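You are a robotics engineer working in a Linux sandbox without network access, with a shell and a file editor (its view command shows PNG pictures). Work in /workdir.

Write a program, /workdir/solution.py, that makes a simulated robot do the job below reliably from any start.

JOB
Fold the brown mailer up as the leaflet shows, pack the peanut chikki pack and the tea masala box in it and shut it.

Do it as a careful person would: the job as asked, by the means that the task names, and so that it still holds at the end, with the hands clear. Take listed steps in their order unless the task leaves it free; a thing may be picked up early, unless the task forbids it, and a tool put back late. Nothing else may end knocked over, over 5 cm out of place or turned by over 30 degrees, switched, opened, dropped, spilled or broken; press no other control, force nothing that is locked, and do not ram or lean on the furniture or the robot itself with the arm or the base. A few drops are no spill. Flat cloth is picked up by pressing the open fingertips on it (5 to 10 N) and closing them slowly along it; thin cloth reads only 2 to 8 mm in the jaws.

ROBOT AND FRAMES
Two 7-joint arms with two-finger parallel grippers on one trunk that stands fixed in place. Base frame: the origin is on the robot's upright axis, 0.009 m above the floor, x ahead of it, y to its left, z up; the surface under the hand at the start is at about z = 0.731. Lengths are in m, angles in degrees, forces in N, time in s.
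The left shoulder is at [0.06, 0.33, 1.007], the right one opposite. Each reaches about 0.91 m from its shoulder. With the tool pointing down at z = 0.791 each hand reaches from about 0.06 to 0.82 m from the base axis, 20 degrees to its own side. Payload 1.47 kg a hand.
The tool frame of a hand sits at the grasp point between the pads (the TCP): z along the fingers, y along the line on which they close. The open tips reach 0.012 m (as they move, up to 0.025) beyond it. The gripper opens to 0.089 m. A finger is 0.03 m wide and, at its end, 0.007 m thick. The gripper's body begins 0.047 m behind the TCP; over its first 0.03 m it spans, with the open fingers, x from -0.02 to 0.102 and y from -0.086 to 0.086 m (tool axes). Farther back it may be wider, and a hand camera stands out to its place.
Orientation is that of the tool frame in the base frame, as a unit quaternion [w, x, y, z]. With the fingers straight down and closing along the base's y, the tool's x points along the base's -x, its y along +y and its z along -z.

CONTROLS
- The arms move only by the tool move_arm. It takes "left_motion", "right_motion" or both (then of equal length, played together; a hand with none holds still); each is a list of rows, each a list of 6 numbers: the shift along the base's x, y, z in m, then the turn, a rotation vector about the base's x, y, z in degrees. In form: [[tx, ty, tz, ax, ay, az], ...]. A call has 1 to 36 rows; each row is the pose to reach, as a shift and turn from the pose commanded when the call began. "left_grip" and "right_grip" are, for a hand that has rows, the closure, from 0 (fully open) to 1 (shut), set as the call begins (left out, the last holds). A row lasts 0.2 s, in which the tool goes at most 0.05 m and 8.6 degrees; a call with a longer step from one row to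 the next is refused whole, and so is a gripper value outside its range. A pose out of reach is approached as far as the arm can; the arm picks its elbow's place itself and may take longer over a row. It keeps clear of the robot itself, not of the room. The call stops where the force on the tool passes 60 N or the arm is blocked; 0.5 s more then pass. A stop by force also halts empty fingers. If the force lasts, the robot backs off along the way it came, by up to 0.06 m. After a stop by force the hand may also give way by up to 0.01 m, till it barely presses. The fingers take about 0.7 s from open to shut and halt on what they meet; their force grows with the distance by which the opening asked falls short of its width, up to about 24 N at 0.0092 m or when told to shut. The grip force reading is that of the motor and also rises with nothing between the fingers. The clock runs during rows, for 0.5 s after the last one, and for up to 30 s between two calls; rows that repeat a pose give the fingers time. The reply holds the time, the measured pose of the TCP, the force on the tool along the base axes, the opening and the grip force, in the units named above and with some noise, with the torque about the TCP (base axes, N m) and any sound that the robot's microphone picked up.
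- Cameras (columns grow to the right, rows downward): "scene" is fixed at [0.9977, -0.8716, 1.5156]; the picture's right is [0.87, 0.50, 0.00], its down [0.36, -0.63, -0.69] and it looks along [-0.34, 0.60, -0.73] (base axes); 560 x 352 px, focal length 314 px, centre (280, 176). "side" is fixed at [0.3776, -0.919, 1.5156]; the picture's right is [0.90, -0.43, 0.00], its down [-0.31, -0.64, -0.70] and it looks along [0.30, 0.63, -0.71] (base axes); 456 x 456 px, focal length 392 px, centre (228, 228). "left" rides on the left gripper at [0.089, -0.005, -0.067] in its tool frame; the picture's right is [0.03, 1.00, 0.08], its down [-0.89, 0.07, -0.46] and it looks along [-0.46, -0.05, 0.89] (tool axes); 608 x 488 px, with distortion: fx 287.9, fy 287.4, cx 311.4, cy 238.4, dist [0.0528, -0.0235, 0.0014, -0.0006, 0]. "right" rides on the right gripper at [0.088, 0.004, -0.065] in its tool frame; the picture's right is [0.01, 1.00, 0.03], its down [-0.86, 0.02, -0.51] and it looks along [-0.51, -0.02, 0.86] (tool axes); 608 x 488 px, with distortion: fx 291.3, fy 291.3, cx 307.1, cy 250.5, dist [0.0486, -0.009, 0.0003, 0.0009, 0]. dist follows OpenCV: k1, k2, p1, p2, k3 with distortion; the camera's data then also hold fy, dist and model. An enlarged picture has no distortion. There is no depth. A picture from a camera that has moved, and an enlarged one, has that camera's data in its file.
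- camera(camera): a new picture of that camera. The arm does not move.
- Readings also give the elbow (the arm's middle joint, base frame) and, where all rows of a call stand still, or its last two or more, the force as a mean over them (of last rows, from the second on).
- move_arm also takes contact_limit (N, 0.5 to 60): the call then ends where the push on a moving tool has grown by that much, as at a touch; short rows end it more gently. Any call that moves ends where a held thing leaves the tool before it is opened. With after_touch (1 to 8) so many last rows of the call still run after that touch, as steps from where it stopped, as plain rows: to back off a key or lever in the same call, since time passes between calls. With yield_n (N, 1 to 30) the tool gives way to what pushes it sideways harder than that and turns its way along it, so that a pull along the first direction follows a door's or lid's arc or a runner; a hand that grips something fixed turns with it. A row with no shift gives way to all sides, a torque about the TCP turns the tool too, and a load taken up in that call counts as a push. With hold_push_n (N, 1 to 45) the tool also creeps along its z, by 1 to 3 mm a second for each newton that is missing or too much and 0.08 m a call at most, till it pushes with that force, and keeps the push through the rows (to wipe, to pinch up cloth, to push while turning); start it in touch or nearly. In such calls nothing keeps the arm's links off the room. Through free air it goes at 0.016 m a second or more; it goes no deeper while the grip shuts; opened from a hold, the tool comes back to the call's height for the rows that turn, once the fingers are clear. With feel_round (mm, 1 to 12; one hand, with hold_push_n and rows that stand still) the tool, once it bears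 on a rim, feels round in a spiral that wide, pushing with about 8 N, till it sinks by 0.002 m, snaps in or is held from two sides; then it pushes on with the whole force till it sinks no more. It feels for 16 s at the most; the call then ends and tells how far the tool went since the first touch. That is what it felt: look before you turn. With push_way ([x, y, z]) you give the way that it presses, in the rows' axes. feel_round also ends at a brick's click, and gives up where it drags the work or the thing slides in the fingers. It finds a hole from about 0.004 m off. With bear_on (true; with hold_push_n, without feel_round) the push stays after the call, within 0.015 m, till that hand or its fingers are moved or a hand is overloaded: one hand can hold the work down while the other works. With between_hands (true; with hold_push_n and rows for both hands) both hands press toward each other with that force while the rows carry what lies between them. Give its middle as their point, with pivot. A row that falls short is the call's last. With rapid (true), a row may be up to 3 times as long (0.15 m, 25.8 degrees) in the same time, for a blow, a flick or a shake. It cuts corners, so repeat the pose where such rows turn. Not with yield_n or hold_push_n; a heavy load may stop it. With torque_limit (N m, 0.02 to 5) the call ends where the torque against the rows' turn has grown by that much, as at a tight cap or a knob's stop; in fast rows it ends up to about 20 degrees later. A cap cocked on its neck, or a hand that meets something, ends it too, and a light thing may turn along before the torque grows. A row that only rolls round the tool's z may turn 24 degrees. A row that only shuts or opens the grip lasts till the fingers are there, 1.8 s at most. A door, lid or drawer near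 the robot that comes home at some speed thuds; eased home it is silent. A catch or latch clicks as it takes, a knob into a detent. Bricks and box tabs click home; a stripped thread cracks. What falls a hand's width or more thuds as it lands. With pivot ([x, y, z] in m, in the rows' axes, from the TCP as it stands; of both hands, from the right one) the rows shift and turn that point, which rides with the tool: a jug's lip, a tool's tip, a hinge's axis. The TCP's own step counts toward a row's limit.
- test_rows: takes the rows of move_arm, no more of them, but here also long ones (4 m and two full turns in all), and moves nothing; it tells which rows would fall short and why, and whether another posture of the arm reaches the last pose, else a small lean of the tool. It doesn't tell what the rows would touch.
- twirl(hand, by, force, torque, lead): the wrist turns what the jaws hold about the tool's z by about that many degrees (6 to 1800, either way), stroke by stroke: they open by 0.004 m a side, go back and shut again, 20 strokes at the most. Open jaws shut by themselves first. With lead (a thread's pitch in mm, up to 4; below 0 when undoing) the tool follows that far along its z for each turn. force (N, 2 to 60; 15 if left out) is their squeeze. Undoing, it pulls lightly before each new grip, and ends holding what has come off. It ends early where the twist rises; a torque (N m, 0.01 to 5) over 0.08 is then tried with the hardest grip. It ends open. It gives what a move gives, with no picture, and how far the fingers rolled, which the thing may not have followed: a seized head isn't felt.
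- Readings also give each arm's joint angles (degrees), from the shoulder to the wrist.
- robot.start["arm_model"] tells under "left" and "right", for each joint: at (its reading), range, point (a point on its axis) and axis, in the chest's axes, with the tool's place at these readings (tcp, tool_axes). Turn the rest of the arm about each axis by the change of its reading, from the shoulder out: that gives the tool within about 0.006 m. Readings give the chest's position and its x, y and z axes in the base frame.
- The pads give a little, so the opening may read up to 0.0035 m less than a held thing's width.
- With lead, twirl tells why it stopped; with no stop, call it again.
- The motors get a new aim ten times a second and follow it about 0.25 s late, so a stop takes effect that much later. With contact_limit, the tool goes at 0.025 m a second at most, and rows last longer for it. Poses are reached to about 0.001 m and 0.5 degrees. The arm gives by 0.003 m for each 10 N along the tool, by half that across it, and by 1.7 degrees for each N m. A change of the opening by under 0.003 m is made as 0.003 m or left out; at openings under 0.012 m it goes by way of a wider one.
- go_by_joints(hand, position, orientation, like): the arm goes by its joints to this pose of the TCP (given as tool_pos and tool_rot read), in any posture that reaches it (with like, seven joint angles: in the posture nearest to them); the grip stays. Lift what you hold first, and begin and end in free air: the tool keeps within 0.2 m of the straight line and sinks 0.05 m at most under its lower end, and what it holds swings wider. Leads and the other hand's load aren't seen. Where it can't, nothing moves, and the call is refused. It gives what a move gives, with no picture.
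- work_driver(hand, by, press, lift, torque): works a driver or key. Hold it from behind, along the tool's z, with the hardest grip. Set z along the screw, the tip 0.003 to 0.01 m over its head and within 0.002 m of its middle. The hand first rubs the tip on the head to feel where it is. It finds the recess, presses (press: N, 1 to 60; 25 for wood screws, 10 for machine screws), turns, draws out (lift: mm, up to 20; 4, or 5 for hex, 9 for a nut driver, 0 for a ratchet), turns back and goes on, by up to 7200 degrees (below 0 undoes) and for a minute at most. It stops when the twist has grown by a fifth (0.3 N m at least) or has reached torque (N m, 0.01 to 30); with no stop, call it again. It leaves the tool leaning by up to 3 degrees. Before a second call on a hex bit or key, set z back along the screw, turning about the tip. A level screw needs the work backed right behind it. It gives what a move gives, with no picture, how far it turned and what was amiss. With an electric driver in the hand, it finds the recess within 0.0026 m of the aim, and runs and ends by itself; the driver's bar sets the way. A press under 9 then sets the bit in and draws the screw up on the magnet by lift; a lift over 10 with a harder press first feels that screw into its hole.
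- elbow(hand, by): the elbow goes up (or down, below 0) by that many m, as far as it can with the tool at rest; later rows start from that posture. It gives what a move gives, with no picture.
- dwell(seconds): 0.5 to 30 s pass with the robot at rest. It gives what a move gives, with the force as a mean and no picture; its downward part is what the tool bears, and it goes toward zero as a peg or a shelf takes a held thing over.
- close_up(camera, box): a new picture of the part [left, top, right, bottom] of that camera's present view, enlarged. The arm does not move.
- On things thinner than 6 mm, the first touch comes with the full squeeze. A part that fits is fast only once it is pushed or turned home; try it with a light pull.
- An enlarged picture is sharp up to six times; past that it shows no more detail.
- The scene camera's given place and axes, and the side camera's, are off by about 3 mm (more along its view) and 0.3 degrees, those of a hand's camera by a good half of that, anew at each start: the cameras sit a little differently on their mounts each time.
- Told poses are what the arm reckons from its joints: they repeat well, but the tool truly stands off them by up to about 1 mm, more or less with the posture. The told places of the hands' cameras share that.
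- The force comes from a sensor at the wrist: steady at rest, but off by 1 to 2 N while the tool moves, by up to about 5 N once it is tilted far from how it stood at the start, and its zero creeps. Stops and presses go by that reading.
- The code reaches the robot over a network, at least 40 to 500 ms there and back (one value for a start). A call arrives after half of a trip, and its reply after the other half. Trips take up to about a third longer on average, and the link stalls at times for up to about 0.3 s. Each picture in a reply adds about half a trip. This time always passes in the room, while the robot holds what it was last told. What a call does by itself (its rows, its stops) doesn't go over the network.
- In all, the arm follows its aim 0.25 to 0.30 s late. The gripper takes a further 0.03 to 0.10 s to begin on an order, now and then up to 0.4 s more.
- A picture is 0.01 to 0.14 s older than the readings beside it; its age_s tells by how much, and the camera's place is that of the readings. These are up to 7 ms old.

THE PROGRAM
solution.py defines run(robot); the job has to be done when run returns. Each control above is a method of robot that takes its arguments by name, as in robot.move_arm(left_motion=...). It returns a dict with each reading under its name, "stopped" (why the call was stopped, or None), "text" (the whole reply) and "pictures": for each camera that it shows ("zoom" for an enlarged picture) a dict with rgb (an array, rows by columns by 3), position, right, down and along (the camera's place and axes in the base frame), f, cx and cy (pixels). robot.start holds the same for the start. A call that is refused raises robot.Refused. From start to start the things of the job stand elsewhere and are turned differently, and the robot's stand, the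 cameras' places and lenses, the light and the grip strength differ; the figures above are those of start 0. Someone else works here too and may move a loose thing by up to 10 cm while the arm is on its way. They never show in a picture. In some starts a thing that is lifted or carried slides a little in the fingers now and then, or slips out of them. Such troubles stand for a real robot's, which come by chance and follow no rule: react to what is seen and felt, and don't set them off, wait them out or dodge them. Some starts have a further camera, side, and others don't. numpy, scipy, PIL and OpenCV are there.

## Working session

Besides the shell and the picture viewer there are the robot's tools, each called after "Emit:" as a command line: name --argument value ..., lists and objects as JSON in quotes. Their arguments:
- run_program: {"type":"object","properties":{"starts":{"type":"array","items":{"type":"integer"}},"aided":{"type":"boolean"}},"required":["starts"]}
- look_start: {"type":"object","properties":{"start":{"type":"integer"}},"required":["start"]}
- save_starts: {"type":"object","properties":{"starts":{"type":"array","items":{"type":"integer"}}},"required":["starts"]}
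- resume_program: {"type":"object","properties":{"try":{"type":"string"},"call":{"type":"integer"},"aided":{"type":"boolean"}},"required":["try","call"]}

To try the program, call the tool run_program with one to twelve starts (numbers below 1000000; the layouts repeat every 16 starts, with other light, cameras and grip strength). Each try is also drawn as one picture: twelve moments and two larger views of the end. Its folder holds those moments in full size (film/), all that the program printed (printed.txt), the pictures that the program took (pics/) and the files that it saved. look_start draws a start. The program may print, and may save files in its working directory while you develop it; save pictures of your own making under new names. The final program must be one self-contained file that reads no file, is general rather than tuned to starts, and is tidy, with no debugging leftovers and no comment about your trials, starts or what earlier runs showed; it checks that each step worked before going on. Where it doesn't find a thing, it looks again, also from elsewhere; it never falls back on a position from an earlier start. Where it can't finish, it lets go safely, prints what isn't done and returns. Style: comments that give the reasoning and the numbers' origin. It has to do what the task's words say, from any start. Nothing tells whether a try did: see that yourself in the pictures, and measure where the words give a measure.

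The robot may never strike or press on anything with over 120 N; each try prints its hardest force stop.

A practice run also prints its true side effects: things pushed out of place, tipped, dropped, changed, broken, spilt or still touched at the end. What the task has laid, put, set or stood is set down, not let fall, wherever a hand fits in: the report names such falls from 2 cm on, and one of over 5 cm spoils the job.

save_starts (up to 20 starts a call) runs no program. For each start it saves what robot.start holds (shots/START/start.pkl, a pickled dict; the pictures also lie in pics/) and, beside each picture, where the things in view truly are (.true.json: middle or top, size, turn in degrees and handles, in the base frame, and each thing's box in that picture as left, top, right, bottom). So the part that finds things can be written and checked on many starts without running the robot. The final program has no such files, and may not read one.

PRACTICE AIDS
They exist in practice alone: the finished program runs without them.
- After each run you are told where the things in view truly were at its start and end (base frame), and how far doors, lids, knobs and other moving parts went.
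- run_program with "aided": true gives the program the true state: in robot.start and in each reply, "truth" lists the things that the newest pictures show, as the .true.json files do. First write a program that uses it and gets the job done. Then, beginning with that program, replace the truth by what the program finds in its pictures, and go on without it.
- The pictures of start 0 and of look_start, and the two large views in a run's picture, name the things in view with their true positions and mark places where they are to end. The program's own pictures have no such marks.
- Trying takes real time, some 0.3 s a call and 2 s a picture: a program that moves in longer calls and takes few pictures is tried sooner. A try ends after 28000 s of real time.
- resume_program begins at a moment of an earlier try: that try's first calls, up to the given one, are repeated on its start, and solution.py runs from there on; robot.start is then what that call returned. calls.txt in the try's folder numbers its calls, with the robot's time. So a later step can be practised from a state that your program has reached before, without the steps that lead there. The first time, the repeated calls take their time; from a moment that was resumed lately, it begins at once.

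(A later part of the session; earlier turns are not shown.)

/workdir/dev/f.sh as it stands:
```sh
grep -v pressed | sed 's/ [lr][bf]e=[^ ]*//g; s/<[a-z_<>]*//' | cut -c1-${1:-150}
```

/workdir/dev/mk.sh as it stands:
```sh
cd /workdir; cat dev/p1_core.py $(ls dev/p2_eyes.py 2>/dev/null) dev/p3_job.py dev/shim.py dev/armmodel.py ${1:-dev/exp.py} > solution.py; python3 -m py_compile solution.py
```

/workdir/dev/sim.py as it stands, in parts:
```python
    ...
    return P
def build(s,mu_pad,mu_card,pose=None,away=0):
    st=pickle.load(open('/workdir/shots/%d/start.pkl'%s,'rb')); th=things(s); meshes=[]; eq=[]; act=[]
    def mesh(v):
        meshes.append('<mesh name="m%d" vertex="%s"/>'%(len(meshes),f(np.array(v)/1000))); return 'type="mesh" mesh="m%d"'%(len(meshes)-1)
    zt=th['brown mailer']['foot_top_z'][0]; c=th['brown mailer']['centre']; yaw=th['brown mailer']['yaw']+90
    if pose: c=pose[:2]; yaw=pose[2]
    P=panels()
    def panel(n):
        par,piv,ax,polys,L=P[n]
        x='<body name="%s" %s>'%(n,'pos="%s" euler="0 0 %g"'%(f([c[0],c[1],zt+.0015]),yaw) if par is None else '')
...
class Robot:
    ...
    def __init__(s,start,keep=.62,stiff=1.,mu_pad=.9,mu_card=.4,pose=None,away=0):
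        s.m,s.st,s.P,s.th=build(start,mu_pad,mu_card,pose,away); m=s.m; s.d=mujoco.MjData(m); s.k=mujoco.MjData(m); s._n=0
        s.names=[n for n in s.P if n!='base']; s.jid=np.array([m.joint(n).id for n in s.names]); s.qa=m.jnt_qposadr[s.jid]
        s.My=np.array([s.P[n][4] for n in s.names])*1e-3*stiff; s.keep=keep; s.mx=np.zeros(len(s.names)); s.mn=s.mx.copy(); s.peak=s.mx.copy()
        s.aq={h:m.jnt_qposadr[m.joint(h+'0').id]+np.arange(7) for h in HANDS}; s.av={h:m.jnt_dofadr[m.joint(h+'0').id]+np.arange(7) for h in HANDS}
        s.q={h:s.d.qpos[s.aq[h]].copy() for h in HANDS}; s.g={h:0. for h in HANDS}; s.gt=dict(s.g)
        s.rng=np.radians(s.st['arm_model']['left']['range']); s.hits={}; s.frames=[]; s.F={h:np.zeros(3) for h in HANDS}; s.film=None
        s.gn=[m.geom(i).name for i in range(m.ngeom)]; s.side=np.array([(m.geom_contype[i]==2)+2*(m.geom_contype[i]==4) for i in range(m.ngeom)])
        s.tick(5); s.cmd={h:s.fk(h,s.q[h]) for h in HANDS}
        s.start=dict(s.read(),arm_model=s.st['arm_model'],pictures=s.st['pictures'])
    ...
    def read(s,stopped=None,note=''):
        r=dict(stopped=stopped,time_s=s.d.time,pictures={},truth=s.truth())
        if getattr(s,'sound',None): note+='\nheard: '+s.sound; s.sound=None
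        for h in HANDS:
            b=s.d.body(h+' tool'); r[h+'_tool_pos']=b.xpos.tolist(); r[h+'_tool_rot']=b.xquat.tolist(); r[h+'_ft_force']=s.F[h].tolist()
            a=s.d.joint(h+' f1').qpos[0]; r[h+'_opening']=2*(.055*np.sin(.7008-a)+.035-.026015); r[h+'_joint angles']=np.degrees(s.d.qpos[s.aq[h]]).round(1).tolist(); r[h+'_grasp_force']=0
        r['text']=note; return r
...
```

Emit:
run_program --starts '[1,18,3,12]' --aided true

```text
start 1: the program ran to its end; ended at 600 s after 274 calls; force stops 0; side effects: none; picture: runs/028_start1/film.png
truly, at the start (base frame, m): brown mailer middle [0.594, -0.035, 0.743], turned -111.0 degrees; peanut chikki pack middle [0.643, 0.304, 0.75], turned -104.0 degrees; brown mailer inside top [0.598, -0.036, 0.744], turned -111.0 degrees; tea masala box middle [0.589, -0.319, 0.751], turned -144.0 degrees; brown mailer right front ear middle [0.476, -0.112, 0.743], turned to -0.0 degrees (shut 90.0, open 0.0); brown mailer right inner wall middle [0.526, -0.217, 0.743], turned to 0.0 degrees (shut 90.0, open 0.0); brown mailer right wall top middle [0.538, -0.185, 0.743], turned to 0.0 degrees (shut 90.0, open 0.0); brown mailer right outer wall middle [0.55, -0.152, 0.743], turned to -0.0 degrees (shut 90.0, open 0.0); brown mailer left front ear middle [0.555, 0.101, 0.743], turned to -0.0 degrees (shut 90.0, open 0.0); brown mailer front wall middle [0.514, -0.005, 0.743], turned to 0.0 degrees (shut 90.0, open 0.0); brown mailer right back ear middle [0.633, -0.171, 0.743], turned to 0.0 degrees (shut 90.0, open 0.0); brown mailer left outer wall middle [0.638, 0.082, 0.743], turned to -0.0 degrees (shut 90.0, open 0.0); brown mailer left wall top middle [0.65, 0.115, 0.743], turned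 to 0.0 degrees (shut 90.0, open 0.0); brown mailer left inner wall middle [0.662, 0.147, 0.743], turned to 0.0 degrees (shut 90.0, open 0.0); brown mailer back wall middle [0.674, -0.065, 0.743], turned to -0.0 degrees (shut 90.0, open 0.0); brown mailer right lid wing middle [0.716, -0.193, 0.743], turned to 0.0 degrees (shut 90.0, open 0.0)
truly, at the end (base frame, m): brown mailer middle [0.592, -0.032, 0.743], turned -106.0 degrees; peanut chikki pack middle [0.643, 0.304, 0.75], turned -104.0 degrees; brown mailer inside top [0.596, -0.033, 0.744], turned -106.0 degrees; tea masala box middle [0.589, -0.319, 0.751], turned -144.0 degrees; brown mailer left wall top middle [0.628, 0.094, 0.797], turned to 36.7 degrees (shut 90.0, open 0.0); brown mailer right inner wall middle [0.56, -0.143, 0.811], turned to 69.4 degrees (shut 90.0, open 0.0); brown mailer right wall top middle [0.553, -0.166, 0.789], turned to 31.7 degrees (shut 90.0, open 0.0); brown mailer left inner wall middle [0.62, 0.066, 0.809], turned to 72.6 degrees (shut 90.0, open 0.0); brown mailer left front ear middle [0.579, 0.064, 0.778], turned to 93.5 degrees (shut 90.0, open 0.0); brown mailer right front ear middle [0.53, -0.108, 0.778], turned to 89.6 degrees (shut 90.0, open 0.0); brown mailer left outer wall middle [0.623, 0.076, 0.768], turned to 52.9 degrees (shut 90.0, open 0.0); brown mailer right outer wall middle [0.56, -0.144, 0.765], turned to 43.2 degrees (shut 90.0, open 0.0); brown mailer left lid wing middle [0.714, 0.043, 0.851], turned to 0.4 degrees (shut 90.0, open 0.0); brown mailer right lid wing middle [0.655, -0.159, 0.851], turned to 2.7 degrees (shut 90.0, open 0.0); brown mailer left back ear middle [0.658, 0.043, 0.78], turned to 89.4 degrees (shut 90.0, open 0.0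); brown mailer right back ear middle [0.608, -0.129, 0.78], turned to 91.3 degrees (shut 90.0, open 0.0)
truly, parts that move: brown mailer right front ear turns from 90 (shut) to 0 (open) degrees: -0 at the start, -0 to 157.2 on the way, 89.6 at the end; brown mailer right inner wall turns from 90 (shut) to 0 (open) degrees: 0 at the start, 0 to 118.1 on the way, 69.4 at the end; brown mailer right wall top turns from 90 (shut) to 0 (open) degrees: 0 at the start, 0 to 56.7 on the way, 31.7 at the end; brown mailer right outer wall turns from 90 (shut) to 0 (open) degrees: -0 at the start, -0 to 93.6 on the way, 43.2 at the end; brown mailer left front ear turns from 90 (shut) to 0 (open) degrees: -0 at the start, -0 to 163 on the way, 93.5 at the end; brown mailer front wall turns from 90 (shut) to 0 (open) degrees: 0 at the start, 0 to 128.2 on the way, 74.7 at the end; brown mailer right back ear turns from 90 (shut) to 0 (open) degrees: 0 at the start, 0 to 155.2 on the way, 91.3 at the end; brown mailer left outer wall turns from 90 (shut) to 0 (open) degrees: -0 at the start, -0 to 98.7 on the way, 52.9 at the end

start 18: the program crashed; ended at 0 s after 2 calls; force stops 0; side effects: none; picture: runs/028_start18/film.png
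truly, at the start (base frame, m): brown mailer middle [0.557, 0.119, 0.751], turned -94.0 degrees; peanut chikki pack middle [0.634, -0.142, 0.759], turned -95.0 degrees; brown mailer inside top [0.561, 0.119, 0.753], turned -94.0 degrees; tea masala box middle [0.7, 0.386, 0.76], turned -72.0 degrees
truly, at the end (base frame, m): brown mailer middle [0.557, 0.119, 0.751], turned -94.0 degrees; peanut chikki pack middle [0.634, -0.142, 0.759], turned -95.0 degrees; brown mailer inside top [0.561, 0.119, 0.753], turned -94.0 degrees; tea masala box middle [0.7, 0.386, 0.76], turned -72.0 degrees
Traceback (most recent call last):
  File "solution.py", line 672, in run
    robot, mailer, near, far = begin(robot); T = lambda t: true_state(robot, mailer, ('scene', 'left', 'right'), tag=t)
                               ~~~~~^^^^^^^
  File "solution.py", line 667, in begin
    for h in sorted((L, R), key=lambda h: -h.side * h.to_base((STANDBY, np.eye(3)))[0][1]): h.swing_for([(STANDBY, tool(90))])
                                                                                            ~~~~~~~~~~~^^^^^^^^^^^^^^^^^^^^^^^
  File "solution.py", line 623, in g
    r = f(self, *a, **k); fr = sys._getframe(1); names = []
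  File "solution.py", line 358, in swing_for
    self.reply = self.robot.go_by_joints(
                 ~~~~~~~~~~~~~~~~~~~~~~~^
Refused: it found no way there; nothing moved

start 3: the program ran to its end; ended at 506 s after 276 calls; force stops 0; side effects: none; picture: runs/028_start3/film.png
truly, at the start (base frame, m): brown mailer middle [0.597, 0.019, 0.747], turned -73.0 degrees; peanut chikki pack middle [0.729, 0.315, 0.754], turned -125.0 degrees; brown mailer inside top [0.601, 0.02, 0.748], turned -73.0 degrees; tea masala box middle [0.639, -0.315, 0.756], turned -85.0 degrees; brown mailer right front ear middle [0.55, -0.115, 0.747], turned to -0.0 degrees (shut 90.0, open 0.0); brown mailer right inner wall middle [0.654, -0.167, 0.747], turned to 0.0 degrees (shut 90.0, open 0.0); brown mailer right wall top middle [0.644, -0.134, 0.747], turned to 0.0 degrees (shut 90.0, open 0.0); brown mailer right outer wall middle [0.634, -0.101, 0.747], turned to -0.0 degrees (shut 90.0, open 0.0); brown mailer front wall middle [0.516, -0.006, 0.747], turned to 0.0 degrees (shut 90.0, open 0.0); brown mailer right back ear middle [0.711, -0.065, 0.747], turned to 0.0 degrees (shut 90.0, open 0.0); tamarind canister middle [0.69, -0.527, 0.802], turned 15.0 degrees; brown mailer back wall middle [0.679, 0.044, 0.747], turned to -0.0 degrees (shut 90.0, open 0.0); brown mailer right lid wing middle [0.79, -0.032, 0.747], turned to 0.0 degrees (shut 90.0, open 0.0); steel tumbler middle [0.681, 0.527, 0.798], turned 125.0 degrees; brown mailer left front ear middle [0.484, 0.103, 0.747], turned to -0.0 degrees (shut 90.0, open 0.0)
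truly, at the end (base frame, m): brown mailer middle [0.603, 0.013, 0.747], turned -76.0 degrees; peanut chikki pack middle [0.729, 0.315, 0.754], turned -125.0 degrees; brown mailer inside top [0.607, 0.014, 0.748], turned -76.0 degrees; tea masala box middle [0.639, -0.315, 0.756], turned -85.0 degrees; brown mailer left wall top middle [0.571, 0.145, 0.798], turned to 31.0 degrees (shut 90.0, open 0.0); brown mailer left inner wall middle [0.577, 0.12, 0.817], turned to 69.6 degrees (shut 90.0, open 0.0); brown mailer right wall top middle [0.634, -0.116, 0.8], turned to 29.2 degrees (shut 90.0, open 0.0); brown mailer right inner wall middle [0.628, -0.089, 0.816], turned to 73.7 degrees (shut 90.0, open 0.0); brown mailer left front ear middle [0.544, 0.091, 0.782], turned to 91.0 degrees (shut 90.0, open 0.0); brown mailer right front ear middle [0.586, -0.083, 0.782], turned to 91.2 degrees (shut 90.0, open 0.0); brown mailer left outer wall middle [0.576, 0.124, 0.771], turned to 48.8 degrees (shut 90.0, open 0.0); brown mailer right outer wall middle [0.63, -0.096, 0.772], turned to 51.4 degrees (shut 90.0, open 0.0); brown mailer left lid wing middle [0.671, 0.138, 0.855], turned to 1.4 degrees (shut 90.0, open 0.0); brown mailer right lid wing middle [0.722, -0.066, 0.854], turned to -1.4 degrees (shut 90.0, open 0.0); brown mailer left back ear middle [0.624, 0.111, 0.784], turned to 90.8 degrees (shut 90.0, open 0.0); brown mailer right back ear middle [0.666, -0.064, 0.784], turned to 89.1 degrees (shut 90.0, open 0.0)
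truly, parts that move: brown mailer right front ear turns from 90 (shut) to 0 (open) degrees: -0 at the start, -0 to 163.2 on the way, 91.2 at the end; brown mailer right inner wall turns from 90 (shut) to 0 (open) degrees: 0 at the start, 0 to 129 on the way, 73.7 at the end; brown mailer right wall top turns from 90 (shut) to 0 (open) degrees: 0 at the start, 0 to 59.2 on the way, 29.2 at the end; brown mailer right outer wall turns from 90 (shut) to 0 (open) degrees: -0 at the start, -0 to 99.1 on the way, 51.4 at the end; brown mailer front wall turns from 90 (shut) to 0 (open) degrees: 0 at the start, 0 to 128.3 on the way, 74.2 at the end; brown mailer right back ear turns from 90 (shut) to 0 (open) degrees: 0 at the start, 0 to 160 on the way, 89.1 at the end; brown mailer back wall turns from 90 (shut) to 0 (open) degrees: -0 at the start, -0 to 130.5 on the way, 68.9 at the end; brown mailer right lid wing turns from 90 (shut) to 0 (open) degrees: 0 at the start, -5.2 to 0.3 on the way, -1.4 at the end

start 12: the program ran to its end; ended at 608 s after 282 calls; force stops 0; side effects: none; picture: runs/028_start12/film.png
truly, at the start (base frame, m): brown mailer middle [0.593, -0.021, 0.738], turned -80.0 degrees; peanut chikki pack middle [0.574, -0.325, 0.744], turned -109.0 degrees; brown mailer inside top [0.596, -0.02, 0.739], turned -80.0 degrees; tea masala box middle [0.658, 0.285, 0.746], turned -80.0 degrees; brown mailer right front ear middle [0.53, -0.147, 0.738], turned to -0.0 degrees (shut 90.0, open 0.0); brown mailer left front ear middle [0.49, 0.077, 0.738], turned to -0.0 degrees (shut 90.0, open 0.0); brown mailer front wall middle [0.509, -0.036, 0.738], turned to 0.0 degrees (shut 90.0, open 0.0); brown mailer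 left inner wall middle [0.558, 0.171, 0.738], turned to 0.0 degrees (shut 90.0, open 0.0); brown mailer left wall top middle [0.564, 0.137, 0.738], turned to 0.0 degrees (shut 90.0, open 0.0); brown mailer left outer wall middle [0.57, 0.103, 0.738], turned to -0.0 degrees (shut 90.0, open 0.0); brown mailer right outer wall middle [0.615, -0.144, 0.738], turned to -0.0 degrees (shut 90.0, open 0.0); brown mailer right wall top middle [0.621, -0.178, 0.738], turned to 0.0 degrees (shut 90.0, open 0.0); brown mailer right inner wall middle [0.627, -0.212, 0.738], turned to 0.0 degrees (shut 90.0, open 0.0); brown mailer left back ear middle [0.655, 0.106, 0.738], turned to 0.0 degrees (shut 90.0, open 0.0); brown mailer right back ear middle [0.695, -0.118, 0.738], turned to 0.0 degrees (shut 90.0, open 0.0); brown mailer back wall middle [0.677, -0.005, 0.738], turned to -0.0 degrees (shut 90.0, open 0.0)
truly, at the end (base frame, m): brown mailer middle [0.59, -0.028, 0.738], turned -82.0 degrees; peanut chikki pack middle [0.574, -0.325, 0.744], turned -109.0 degrees; brown mailer inside top [0.594, -0.027, 0.739], turned -82.0 degrees; tea masala box middle [0.658, 0.285, 0.746], turned -80.0 degrees; brown mailer left inner wall middle [0.571, 0.104, 0.824], turned to 22.7 degrees (shut 90.0, open 0.0); brown mailer right wall top middle [0.608, -0.162, 0.789], turned to 28.8 degrees (shut 90.0, open 0.0); brown mailer left wall top middle [0.571, 0.105, 0.79], turned to 19.7 degrees (shut 90.0, open 0.0); brown mailer right inner wall middle [0.605, -0.134, 0.804], turned to 79.2 degrees (shut 90.0, open 0.0); brown mailer right front ear middle [0.564, -0.121, 0.773], turned to 92.6 degrees (shut 90.0, open 0.0); brown mailer left front ear middle [0.539, 0.056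, 0.773], turned to 90.4 degrees (shut 90.0, open 0.0); brown mailer right outer wall middle [0.606, -0.141, 0.762], turned to 49.1 degrees (shut 90.0, open 0.0); brown mailer left outer wall middle [0.574, 0.084, 0.762], turned to 51.0 degrees (shut 90.0, open 0.0); brown mailer left lid wing middle [0.673, 0.09, 0.844], turned to 2.4 degrees (shut 90.0, open 0.0); brown mailer right lid wing middle [0.703, -0.118, 0.844], turned to -1.2 degrees (shut 90.0, open 0.0); brown mailer right back ear middle [0.645, -0.11, 0.775], turned to 92.9 degrees (shut 90.0, open 0.0); brown mailer left back ear middle [0.62, 0.067, 0.775], turned to 89.5 degrees (shut 90.0, open 0.0)
truly, parts that move: brown mailer right front ear turns from 90 (shut) to 0 (open) degrees: -0 at the start, -0 to 162.3 on the way, 92.6 at the end; brown mailer left front ear turns from 90 (shut) to 0 (open) degrees: -0 at the start, -0 to 158.1 on the way, 90.4 at the end; brown mailer front wall turns from 90 (shut) to 0 (open) degrees: 0 at the start, 0 to 129.8 on the way, 75.8 at the end; brown mailer left inner wall turns from 90 (shut) to 0 (open) degrees: 0 at the start, 0 to 117 on the way, 22.7 at the end; brown mailer left wall top turns from 90 (shut) to 0 (open) degrees: 0 at the start, 0 to 53.1 on the way, 19.7 at the end; brown mailer left outer wall turns from 90 (shut) to 0 (open) degrees: -0 at the start, -0 to 91.7 on the way, 51 at the end; brown mailer right outer wall turns from 90 (shut) to 0 (open) degrees: -0 at the start, -0 to 98.2 on the way, 49.1 at the end; brown mailer right wall top turns from 90 (shut) to 0 (open) degrees: 0 at the start, 0 to 59.7 on the way, 28.8 at the end
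```

```bash
cd /workdir && for s in 3; do grep -E "TRUTH|lock_inner|heard|stopped|reach" runs/028_start$s/log.txt | sh dev/f.sh 190; done
```

```text
  TRUTH  #2  | [597.3  18.9 745.5] 17.0
  TRUTH top #33 bw=130 llw=26 l=8 | [598.3  17.9 745.5] 17.0
  TRUTH top #40 bw=102 llw=-21 l=-2 | [599.1  17.7 745.5] 16.4
  TRUTH back #46 bw=72 | [600.3  17.2 745.5] 15.8
#53 swing_for enter l [-129.2  259.6  230.2] F [2.  0.2 0.7] o50 ['poor reach 10 [ 50. -26. -30. 137. -14.  66. 134.]'] 
  TRUTH top #72 bw=69 fw=128 | [602.4  18.6 745.5] 13.3
  TRUTH front raised #76 bw=69 fw=74 | [602.4  18.7 745.5] 13.3
  TRUTH top #81 bw=61 fw=74 | [602.3  18.6 745.5] 13.3
  TRUTH top #87 bw=61 fw=65 | [602.3  18.6 745.5] 13.3
  TRUTH ears #91 bw=61 fw=65 | [602.4  18.5 745.5] 13.3
  TRUTH top #104 bw=61 fw=65 | [601.4  18.1 745.5] 13.4
  TRUTH top #110 bw=61 fw=63 | [601.6  18.1 745.5] 13.4
  TRUTH ears #114 bw=61 fw=63 | [601.6  18.2 745.5] 13.3
  TRUTH prised #123 bw=61 fw=63 riw=40 rwt=19 | [601.7  18.1 745.5] 13.3
  TRUTH under #125 bw=61 fw=63 riw=17 rwt=5 | [601.7  18.1 745.5] 13.3
  TRUTH top #128 bw=61 fw=63 riw=48 row=99 rwt=37 | [601.6  18.2 745.5] 13.3
  TRUTH outer #132 bw=61 fw=63 row=55 | [601.6  18.  745.5] 13.2
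  TRUTH held #170 bw=93 fw=86 | [600.7  17.6 745.5] 13.3
#173  lock_inner_wall r [ -8.5 108.1  80.2] F [1.3 4.6 5.4] o51  
  TRUTH over #174 fw=86 riw=39 rlw=-5 row=86 rwt=29 | [599.9  18.  745.5] 13.0
#175  lock_inner_wall r [-10.7  83.3  56.1] F [-1.3  2.6  1.5] o51  
  TRUTH roll #176 fw=86 riw=88 rlw=-3 row=90 rwt=37 | [599.8  18.5 745.5] 13.2
#177  lock_inner_wall r [-10.7  80.7  54.3] F [-1.2  3.3  2.3] o46  
#179  lock_inner_wall r [-9.8 77.5 51.9] F [-0.3  1.7  2.2] o42  
#180  lock_inner_wall r [-10.2  76.   49. ] F [-0.3  1.3  2.5] o37  
#181  lock_inner_wall r [-10.6  76.2  47.3] F [-0.2  3.5  1. ] o32  
  TRUTH roll 32 #182 fw=86 riw=120 rlw=-2 row=90 rwt=37 | [599.7  20.1 745.5] 13.2
#183  lock_inner_wall r [-11.   79.1  48.6] F [-0.   3.5  0.6] o26  
  TRUTH roll 26 #184 fw=86 riw=125 rlw=-2 row=90 rwt=36 | [599.7  20.1 745.5] 13.2
#185  lock_inner_wall r [-11.3  82.1  48.6] F [0.1 2.2 0.2] o20  
  TRUTH roll 20 #186 fw=86 riw=129 rlw=-2 row=90 rwt=36 | [599.7  19.1 745.5] 13.2
#187  lock_inner_wall r [-11.6  86.   48.8] F [0.1 0.4 0.4] o17  
  TRUTH roll 14 #188 fw=86 riw=128 rlw=-2 row=90 rwt=41 | [599.8  18.5 745.5] 13.2
#189  lock_inner_wall r [-10.9  89.8  48.6] F [ 0.5 -1.2  0.3] o10  
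  TRUTH shut #190 fw=86 riw=123 rlw=-2 row=90 rwt=56 | [599.8  18.1 745.5] 13.1
#191  lock_inner_wall r [-8.6 87.8 50.4] F [0.2 0.9 6.8] o14  
  TRUTH pushed #192 fw=86 riw=120 row=90 rwt=59 | [601.4  18.7 745.5] 13.9
#193  lock_inner_wall r [-12.   88.1 109. ] F [0.4 1.2 0.7] o30  
#194  lock_inner_wall r [-12.1  86.9  99.1] F [0.3 0.8 0.7] o0  
  TRUTH seated #199 fw=86 riw=87 row=54 rwt=32 | [599.8  18.9 745.5] 13.2
  TRUTH locked #207 riw=74 row=54 rwt=30 | [605.7  13.1 745.5] 12.6
  TRUTH prised #221 fw=84 liw=34 lwt=24 riw=74 row=53 rwt=30 | [605.4  12.3 745.5] 12.7
  TRUTH under #223 bw=70 fw=84 liw=16 lwt=7 riw=74 row=53 rwt=30 | [605.4  12.3 745.5] 12.6
  TRUTH top #226 fw=84 liw=42 low=91 lwt=55 riw=74 row=53 rwt=30 | [605.4  12.2 745.5] 12.6
  TRUTH outer #230 bw=70 fw=84 low=50 riw=74 row=53 rwt=30 | [605.4  12.2 745.5] 12.6
#233  lock_inner_wall l [ -9.4 104.4  76.5] F [0.6 0.4 0.3] o50  
  TRUTH over #234 fw=84 liw=26 low=90 lwt=38 riw=74 row=53 rwt=30 | [604.9  12.5 745.5] 13.0
#235  lock_inner_wall l [-8.9 83.6 56.2] F [0.3 2.8 3.5] o51  
  TRUTH roll #236 bw=70 fw=84 liw=69 low=91 lwt=54 riw=74 row=53 rwt=30 | [605.2  12.2 745.5] 12.8
#237  lock_inner_wall l [-9.5 80.9 54.4] F [0.4 3.  4.7] o47  
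#238  lock_inner_wall l [-9.5 78.  51.9] F [0.7 2.8 3.1] o43  
#239  lock_inner_wall l [-9.3 76.9 51.7] F [1.5 3.9 5.7] o38  
#240  lock_inner_wall l [-9.  75.9 51.5] F [0.9 4.4 6.3] o36  
  TRUTH roll 32 #241 bw=70 fw=84 liw=109 low=91 lwt=40 riw=74 row=53 rwt=30 | [605.8  12.  745.5] 12.5
#242  lock_inner_wall l [-9.2 76.7 52. ] F [2.  0.8 6.3] o34  
  TRUTH roll 26 #243 bw=70 fw=84 liw=112 low=91 lwt=38 riw=74 row=53 rwt=30 | [605.8  12.  745.5] 12.5
#244  lock_inner_wall l [-9.7 78.8 52.5] F [ 4.1 -3.   5. ] o32  
  TRUTH roll 20 #245 bw=70 fw=84 liw=114 low=90 lwt=37 riw=74 row=53 rwt=30 | [605.4  12.  745.5] 12.7
#246  lock_inner_wall l [-10.1  80.7  53.3] F [ 3.1 -6.3  5.4] o31  
  TRUTH roll 14 #247 bw=70 fw=84 liw=114 low=90 lwt=37 riw=74 row=53 rwt=30 | [605.4  12.  745.5] 12.7
#248  lock_inner_wall l [-10.7  81.2  53.1] F [ 3.1 -9.2  4.6] o30  
  TRUTH shut #249 bw=71 fw=84 liw=114 low=90 lwt=38 riw=74 row=53 rwt=30 | [605.   13.  745.5] 12.9
#250  lock_inner_wall l [-10.7  81.3  53.1] F [ 2.8 -8.9  4.7] o30  
  TRUTH shut #251 bw=71 fw=84 liw=114 low=90 lwt=38 riw=74 row=53 rwt=30 | [605.   13.  745.5] 12.9
#252  lock_inner_wall l [-10.7  81.4  53. ] F [ 2.7 -8.6  4.7] o30  
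  TRUTH shut #253 bw=71 fw=84 liw=114 low=90 lwt=38 riw=74 row=53 rwt=30 | [605.   13.  745.5] 12.9
#254  lock_inner_wall l [-10.8  81.5  53. ] F [ 2.4 -8.1  4.6] o30  
  TRUTH shut #255 bw=71 fw=84 liw=114 low=90 lwt=38 riw=74 row=53 rwt=30 | [605.   13.  745.5] 12.9
#256  lock_inner_wall l [-10.8  82.1  53.1] F [ 3.5 -7.1  4.5] o28  
  TRUTH shut #257 bw=72 fw=84 liw=115 low=90 lwt=39 riw=74 row=53 rwt=30 | [604.8  13.  745.5] 13.0
#258  lock_inner_wall l [-10.6  83.5  51.2] F [-2.7 -0.6 13. ] o27  
  TRUTH pushed #259 bw=72 fw=84 liw=118 low=90 lwt=46 riw=74 row=53 rwt=30 | [605.   13.  745.5] 12.9
#260  lock_inner_wall l [-12.2  87.  108.7] F [1.8 0.4 0.9] o29  
#261  lock_inner_wall l [-11.8  88.5 100.7] F [-1.1  3.2  4.2] o10  
  TRUTH seated #267 fw=84 liw=83 low=49 lwt=37 riw=74 row=51 rwt=30 | [603.9  15.  745.5] 13.0
  TRUTH locked #277 liw=70 low=49 lwt=31 riw=74 row=51 rwt=29 | [603.   13.3 745.5] 13.7
```

```bash
cd /workdir && for s in 1 12; do echo == $s; grep -E "TRUTH|heard|stopped|reach" runs/028_start$s/log.txt | sh dev/f.sh 130 | sed 's/TRUTH//; s/|.*//' | awk '/locked/{n++} n<1 || /top|prised/' | paste -sd';' ; done
```

```text
== 1
    #2  ;   top #33 bw=131 l=8 rlw=28 ;   top #40 bw=104 l=-3 rlw=-20 ;   back #46 bw=72 ;#54 swing_for enter r [-130.   260.3  229.8] F [-0.4 -0.2  0.2] o50 ['poor reach 11 [ 70. -38. -46. 139. -28.  72. 148.]'] ;   top #73 bw=69 fw=128 rlw=3 ;   front raised #77 bw=69 fw=74 ;   top #82 bw=61 fw=74 rlw=3 ;   top #88 bw=61 fw=65 ;   ears #92 bw=61 fw=65 ;   top #104 bw=62 fw=65 ;   top #110 bw=62 fw=64 rlw=3 ;   ears #114 bw=62 fw=64 rlw=3 ;   prised #123 bw=62 fw=64 liw=40 lwt=19 ;   under #125 bw=62 fw=64 liw=19 lwt=6 rlw=3 ;   top #128 bw=62 fw=64 liw=61 low=99 lwt=26 ;   outer #132 bw=62 fw=64 low=55 rlw=3 ;   held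 #169 bw=86 fw=81 rlw=3 ;   over #173 fw=81 liw=48 low=90 lwt=22 rlw=3 ;   roll #175 fw=82 liw=73 low=90 lwt=50 rlw=3 ;   roll 32 #180 fw=82 liw=102 low=90 lwt=53 rlw=3 ;   roll 26 #182 fw=82 liw=110 low=90 lwt=50 rlw=3 ;   roll 20 #186 fw=83 liw=118 low=90 lwt=48 rlw=3 ;   roll 14 #188 fw=84 liw=123 low=90 lwt=49 rlw=3 ;   shut #190 fw=84 liw=122 low=90 lwt=58 rlw=3 ;   pushed #192 fw=84 liw=110 low=90 lwt=70 rlw=3 ;   seated #200 fw=85 liw=80 low=58 lwt=39 rlw=3 ;   prised #222 fw=79 liw=73 low=54 lwt=37 riw=32 rlw=3 rwt=29 ;   top #227 bw=70 fw=79 liw=73 low=54 lwt=37 riw=38 row=92 rwt=57 
== 12
    #2  ;   top #33 bw=131 llw=27 l=8 ;   top #40 bw=103 llw=-20 l=-2 ;   back #46 bw=73 ;   top #73 bw=70 fw=130 llw=3 ;   front raised #77 bw=70 fw=75 ;   top #82 bw=62 fw=75 llw=3 ;   top #88 bw=62 fw=66 ;   ears #92 bw=62 fw=66 ;   top #104 bw=60 fw=66 ;   top #110 bw=60 fw=64 llw=3 ;   ears #114 bw=60 fw=64 llw=3 ;   prised #123 bw=60 fw=64 riw=41 rwt=18 ;   under #125 bw=60 fw=64 riw=18 rwt=5 ;   top #128 bw=60 fw=65 riw=65 row=98 rwt=23 ;   outer #132 bw=60 fw=65 llw=3 row=55 ;   held #168 bw=91 fw=86 llw=3 ;   over #172 fw=87 llw=3 riw=54 rlw=-4 row=87 rwt=16 ;   roll #174 fw=87 llw=3 riw=103 rlw=-3 row=90 rwt=21 ;   roll 32 #180 fw=87 llw=3 riw=135 rlw=-2 row=90 rwt=19 ;   roll 26 #182 fw=87 llw=3 riw=136 rlw=-2 row=90 rwt=22 ;   roll 20 #184 fw=87 llw=3 riw=133 rlw=-2 row=90 rwt=28 ;   roll 14 #186 fw=87 llw=3 riw=130 rlw=-2 row=90 rwt=37 ;   shut #188 fw=87 llw=3 riw=125 rlw=-2 row=90 rwt=52 ;   shut #190 fw=87 llw=3 riw=121 rlw=-2 row=90 rwt=58 ;   pushed #192 fw=87 llw=3 riw=120 row=90 rwt=60 ;   seated #201 fw=86 llw=3 riw=86 row=54 rwt=33 ;   prised #225 fw=84 liw=37 llw=3 lwt=21 riw=80 row=52 rwt=28 ;   top #230 fw=84 liw=48 low=92 lwt=49 riw=80 row=52 rwt=28 
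```

```bash
cd /workdir && cat dev/exp3.py; python3 - <<'E'
import re
s=open('dev/sim.py').read()
s=s.replace("pose=None,away=0):\n        s.m,","pose=None,away=0,top=1.):\n        s.m,")
s=s.replace("s.My=np.array([s.P[n][4] for n in s.names])","s.My=np.array([s.P[n][4]*(top if 'top' in n else 1) for n in s.names])")
open('dev/sim.py','w').write(s)
E
sh dev/mk.sh dev/exp3.py; for t in 1.0 1.25; do (OMP_NUM_THREADS=1 python3 dev/loc.py $([ $t = 1.0 ] && echo 12 || echo 3) top=$t away=1 q=1 | sh dev/f.sh | sed 's/TRUTH//; s/|.*//' | paste -sd';' > /tmp/o$t ) & done; time wait; cat /tmp/o1.0 /tmp/o1.25
```

```text
def run(robot):
    loc = getattr(robot, 'local', 0) is True
    if loc: robot.preset({'bw':(60,131),'fw':(64,131),'lbe':91,'lfe':91,'rbe':94,'rfe':95,'row':54,'rwt':24,'riw':19,'llw':26})
    robot, mailer, near, far = begin(robot, loc); T = lambda t: true_state(robot, mailer, ('scene', 'left', 'right'), tag=t); T('')
    if not loc: near.shift(120 * W); near.leave(); T('out')
    with holding_ears(near):
        T('held'); zoom(near, (0, 40, 50), 90)
        lock_inner_wall(far); zoom(near, (0, 0, 50), 90)
    T('locked'); zoom(near, (0, 0, 50), 90)
    with holding_front_wall(far):
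        raise_outer_wall(near); T('outer')
        lock_inner_wall(near)
    T('locked'); zoom(near, (0, 0, 50), 120)
    #1 bw=60 fw=64 llw=26 riw=19 row=54 rwt=24 ;    #6 bw=60 fw=64 llw=26 riw=19 row=54 rwt=24 ;#25  holding_ears r [ 1.3 83.7 82.4] F [-0.1  0.1  5. ] o41  R.finger-rfe:2 R.finger-rbe:4 R.knuckle-lid:0;#29  holding_ears r [ 1.8 83.7 81.4] F [-0.4  0.2  6.6] o31  R.finger-rfe:2 R.finger-rbe:5 R.knuckle-lid:1;#33 swing_for enter l [-130.  260.  230.] F [0. 0. 0.] o89  R.knuckle-lid:0;#34  enter l [-6.  89.5 51.1] F [0. 0. 0.] o24  R.knuckle-lid:0;#35  holding_ears l [-6.  89.6 51.1] F [-0.1  0.2  0.1] o3  R.knuckle-lid:0 L.pad-lfe:2 L.pad-lbe:2;#36  leave r [-130.  260.  230.] F [0. 0. 0.] o31  R.knuckle-lid:0 R.finger-rbe:3;   held #40 bw=88 fw=82 llw=26 riw=19 row=53 rwt=24 ;   over #44 bw=90 fw=82 llw=26 riw=26 row=90 rwt=37 ;   roll #46 bw=90 fw=83 llw=26 riw=47 row=90 rwt=74 ;   roll 32 #51 bw=90 fw=83 llw=26 riw=67 row=90 rwt=90 ;   roll 26 #53 bw=90 fw=83 llw=26 riw=75 row=90 rwt=88 ;   roll 20 #55 bw=90 fw=83 llw=26 riw=86 row=89 rwt=81 ;   roll 14 #57 bw=90 fw=83 llw=26 riw=97 row=88 rwt=76 ;   shut #59 bw=90 fw=83 llw=26 riw=99 row=89 rwt=81 ;   pushed #61 bw=90 fw=83 llw=26 riw=99 row=90 rwt=81 ;   seated #69 bw=91 fw=84 llw=26 riw=96 row=89 rwt=84 ;#71  leave r [-130.  260.  230.] F [0. 0. 0.] o-0  L.body-lfe:1;   locked #77 bw=82 fw=82 llw=26 riw=98 row=89 rwt=82 ;   prised #92 bw=82 fw=81 liw=11 llw=26 lwt=44 riw=99 row=89 rwt=81 ;   under #94 bw=82 fw=81 llw=26 lwt=18 riw=99 row=89 rwt=81 ;   top #97 bw=81 fw=81 liw=12 llw=80 low=90 lwt=71 l=-2 riw=99 row=89 rwt=81 ;   outer #101 bw=81 fw=81 liw=4 llw=62 low=86 lwt=51 l=-7 riw=99 row=89 rwt=80 ;   over #105 bw=81 fw=81 liw=4 llw=64 low=90 lwt=53 l=-2 riw=100 row=89 rwt=80 ;   roll #107 bw=81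 fw=81 liw=39 llw=65 low=90 lwt=82 riw=100 row=89 rwt=80 ;#109  lock_inner_wall l [-10.5  77.8  52.4] F [-1.5  2.2  2.3] o43  L.pad-low:8 L.pad-liw:3 L.cam-llw:2;#110  lock_inner_wall l [-10.2  76.5  51.8] F [-1.   2.   3.8] o38  L.cam-llw:7 L.pad-low:8 L.pad-liw:3;#111  lock_inner_wall l [-10.3  76.6  50.6] F [-2.4  4.1  4.9] o33  L.cam-llw:8 L.pad-low:9 L.pad-liw:3;   roll 32 #112 bw=81 fw=81 liw=73 llw=115 low=91 lwt=81 riw=100 row=89 rwt=80 ;#113  lock_inner_wall l [-10.3  79.2  51.2] F [-1.2  2.5  4.4] o28  L.cam-llw:6 L.pad-low:11 L.pad-liw:3;   roll 26 #114 bw=81 fw=81 liw=81 llw=108 low=91 lwt=78 riw=100 row=89 rwt=80 ;#115  lock_inner_wall l [-10.4  82.3  51.7] F [-0.5  1.2  4.1] o21  L.cam-llw:5 L.pad-low:13 L.pad-liw:3;   roll 20 #116 bw=81 fw=81 liw=88 llw=98 low=90 lwt=78 l=-2 riw=100 row=89 rwt=80 ;#117  lock_inner_wall l [-10.4  86.6  51.7] F [0.1 0.5 3.6] o16  L.cam-llw:4 L.pad-low:9 L.pad-liw:14;   roll 14 #118 bw=81 fw=81 liw=97 llw=83 low=89 lwt=76 l=-2 riw=100 row=89 rwt=80 ;#119  lock_inner_wall l [-11.   89.9  51.6] F [-1.9 -3.8  4.7] o10  L.cam-llw:12 L.pad-low:35 L.pad-liw:58;   shut #120 bw=81 fw=81 liw=100 llw=81 low=89 lwt=80 l=-2 riw=100 row=89 rwt=80 ;#121  lock_inner_wall l [-10.8  88.2  51.3] F [-5.7  3.9 12.9] o14 ['heard: click, click'] L.cam-llw:13 L.pad-low:30 L.pad-liw:23;   pushed #122 bw=81 fw=81 liw=101 llw=109 low=90 lwt=80 riw=100 row=89 rwt=80 ;#123  lock_inner_wall l [-12.1  87.  109. ] F [0. 0. 0.] o30  L.cam-llw:11 L.pad-low:25 L.pad-liw:21;   seated #130 bw=82 fw=81 liw=98 llw=80 low=89 lwt=83 riw=99 row=89 rwt=81 ;   locked #138 bw=82 fw=82 liw=100 llw=79 low=89 lwt=81 riw=99 row=89 rwt=81 ;t 131.63999999990045
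    #1 bw=60 fw=64 llw=26 riw=19 row=54 rwt=24 ;    #6 bw=60 fw=64 llw=26 riw=19 row=54 rwt=24 ;#29  holding_ears r [ 1.7 83.8 81.5] F [-0.4  0.2  6.4] o31  R.finger-rfe:3 R.finger-rbe:5 R.knuckle-lid:1 R.knuckle-rlw:0;#33 swing_for enter l [-130.  260.  230.] F [0. 0. 0.] o89  R.knuckle-lid:0 R.knuckle-rlw:0;#34  enter l [-6.  89.5 51.1] F [0. 0. 0.] o24  R.knuckle-lid:0;#35  holding_ears l [-6.  89.5 51.1] F [ 0.  0. -0.] o3  R.knuckle-lid:0 L.pad-lfe:2 L.pad-lbe:2;#36  leave r [-130.  260.  230.] F [0. 0. 0.] o31  R.knuckle-rlw:0 R.finger-rbe:3 R.finger-rfe:0;   held #40 bw=88 fw=81 llw=26 riw=19 row=54 rwt=24 ;   over #44 bw=90 fw=82 llw=26 riw=27 row=90 rwt=36 ;   roll #46 bw=90 fw=82 llw=26 riw=59 row=90 rwt=63 ;   roll 32 #51 bw=91 fw=83 llw=26 riw=95 row=90 rwt=62 ;   roll 26 #53 bw=91 fw=83 llw=26 riw=105 row=90 rwt=57 ;   roll 20 #55 bw=91 fw=83 llw=26 riw=113 row=89 rwt=54 ;   roll 14 #57 bw=91 fw=83 llw=26 riw=119 row=89 rwt=54 ;#58  lock_inner_wall r [-11.4  88.2  48.9] F [-1.1 -1.5 -0.1] o9  R.pad-row:44 R.pad-riw:84 R.pad-rwt:34 L.body-lfe:10;   shut #59 bw=90 fw=82 llw=26 riw=124 row=90 rwt=56 ;#60  lock_inner_wall r [-10.1  86.8  48.4] F [-1.4 -0.2  7.2] o15  R.pad-row:26 R.pad-riw:75 L.body-lfe:1;   pushed #61 bw=89 fw=82 llw=26 riw=119 row=90 rwt=62 ;#62  lock_inner_wall r [-12.   87.1 109.1] F [0.  0.1 0.1] o30  L.body-lfe:4 R.pad-row:23 R.pad-riw:23 R.finger-riw:0;#63  lock_inner_wall r [-12.   86.9  99.6] F [-0.1 -0.1  0.8] o-0  L.body-lfe:1 R.finger-riw:1 R.pad-riw:1;   seated #69 bw=89 fw=82 llw=26 riw=82 row=57 rwt=36 ;#71  leave r [-130.  260.  230.] F [ 0.1  0.1 -0.8] o-0  L.body-lfe:2 R.pad-riw:1;   locked #77 bw=69 fw=76 llw=26 riw=70 row=57 rwt=30 ;   prised #92 bw=66 fw=74 liw=46 llw=26 lwt=9 riw=69 row=56 rwt=29 ;   under #94 bw=66 fw=74 liw=22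 llw=26 riw=68 row=56 rwt=29 ;   top #97 bw=66 fw=74 liw=78 llw=26 low=92 lwt=11 riw=68 row=56 rwt=29 ;#98  leave l [-130.  260.  230.] F [0. 0. 0.] o60  L.finger-liw:3 L.pad-liw:2 R.body-riw:0;   outer #101 bw=66 fw=74 liw=41 llw=26 low=49 riw=68 row=56 rwt=29 ;#102 swing_for enter l [-130.   260.   230.1] F [0. 0. 0.] o60  R.body-riw:0;#103  enter l [-10.1 229.7  83.8] F [0. 0. 0.] o50  R.body-riw:0;#104  lock_inner_wall l [ -9.6 106.5  77.6] F [-0.3  2.5  2.1] o50  R.body-riw:0 L.finger-liw:1 L.pad-liw:3;   over #105 bw=66 fw=74 liw=58 llw=26 low=92 lwt=7 riw=68 row=56 rwt=29 ;#106  lock_inner_wall l [-10.4  82.1  56.8] F [-1.4  0.6  2.6] o51  L.pad-liw:6 R.body-riw:1 L.pad-low:1;   roll #107 bw=67 fw=75 liw=81 llw=26 low=91 lwt=42 riw=69 row=56 rwt=30 ;#108  lock_inner_wall l [-10.7  79.6  54.5] F [-1.3  0.8  1.9] o47  L.pad-low:6 L.pad-liw:3 R.body-riw:0;#109  lock_inner_wall l [-10.5  76.6  52.3] F [-0.6  0.5  2. ] o43  L.pad-low:7 L.pad-liw:4 R.body-riw:0;#110  lock_inner_wall l [-10.6  75.4  50.5] F [-0.2  0.3  1.8] o37  L.pad-low:9 L.pad-liw:2 R.body-riw:0;#111  lock_inner_wall l [-10.5  76.5  48.7] F [-0.8  3.3  2.4] o33  L.pad-low:10 L.pad-liw:4 R.body-riw:0;   roll 32 #112 bw=67 fw=75 liw=114 llw=26 low=90 lwt=41 riw=70 row=56 rwt=30 ;#113  lock_inner_wall l [-10.7  78.6  49.3] F [0.4 1.1 1.4] o28  L.pad-low:14 L.pad-liw:6 R.body-riw:0;   roll 26 #114 bw=67 fw=75 liw=121 llw=26 low=90 lwt=38 riw=70 row=56 rwt=30 ;#115  lock_inner_wall l [-11.1  81.6  49.8] F [ 0.1 -0.2  1.2] o23  L.pad-low:19 L.pad-liw:9 R.body-riw:0;   roll 20 #116 bw=67 fw=75 liw=124 llw=26 low=90 lwt=39 riw=70 row=56 rwt=30 ;#117  lock_inner_wall l [-11.5  85.3  50. ] F [-0.4 -1.3  0.8] o18  L.pad-low:15 L.pad-liw:11 R.body-riw:0;   roll 14 #118 bw=67 fw=75 liw=126 llw=26 low=90 lwt=42 riw=70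 row=56 rwt=30 ;#119  lock_inner_wall l [-11.6  89.9  49.4] F [-1.1 -0.7  0.8] o9  L.pad-low:30 L.pad-liw:29 R.body-riw:0;   shut #120 bw=66 fw=75 liw=126 llw=26 low=89 lwt=54 riw=70 row=56 rwt=30 ;#121  lock_inner_wall l [-10.3  87.   48.7] F [-1.4 -4.8 11. ] o15  L.pad-low:38 L.pad-liw:25 R.body-riw:0;   pushed #122 bw=66 fw=75 liw=126 llw=26 low=89 lwt=54 riw=70 row=56 rwt=30 ;#123  lock_inner_wall l [-11.9  87.2 109.1] F [0.2 0.2 0.2] o30  L.pad-low:31 L.pad-liw:22 R.body-riw:1 L.finger-liw:0;#124  lock_inner_wall l [-12.   86.8  99.6] F [ 0.2 -0.2  0.8] o0  L.pad-liw:1 R.body-riw:0;   seated #129 bw=65 fw=75 liw=89 llw=26 low=48 lwt=30 riw=70 row=56 rwt=30 ;#131  leave l [-129.9  260.   230. ] F [-0.2  0.2 -0.8] o-0  L.pad-liw:2 R.body-riw:1;   locked #137 bw=65 fw=71 liw=72 llw=26 low=49 lwt=24 riw=70 row=56 rwt=30 ;t 127.93999999988323
real	0m15.108s
user	0m28.983s
sys	0m0.198s
```

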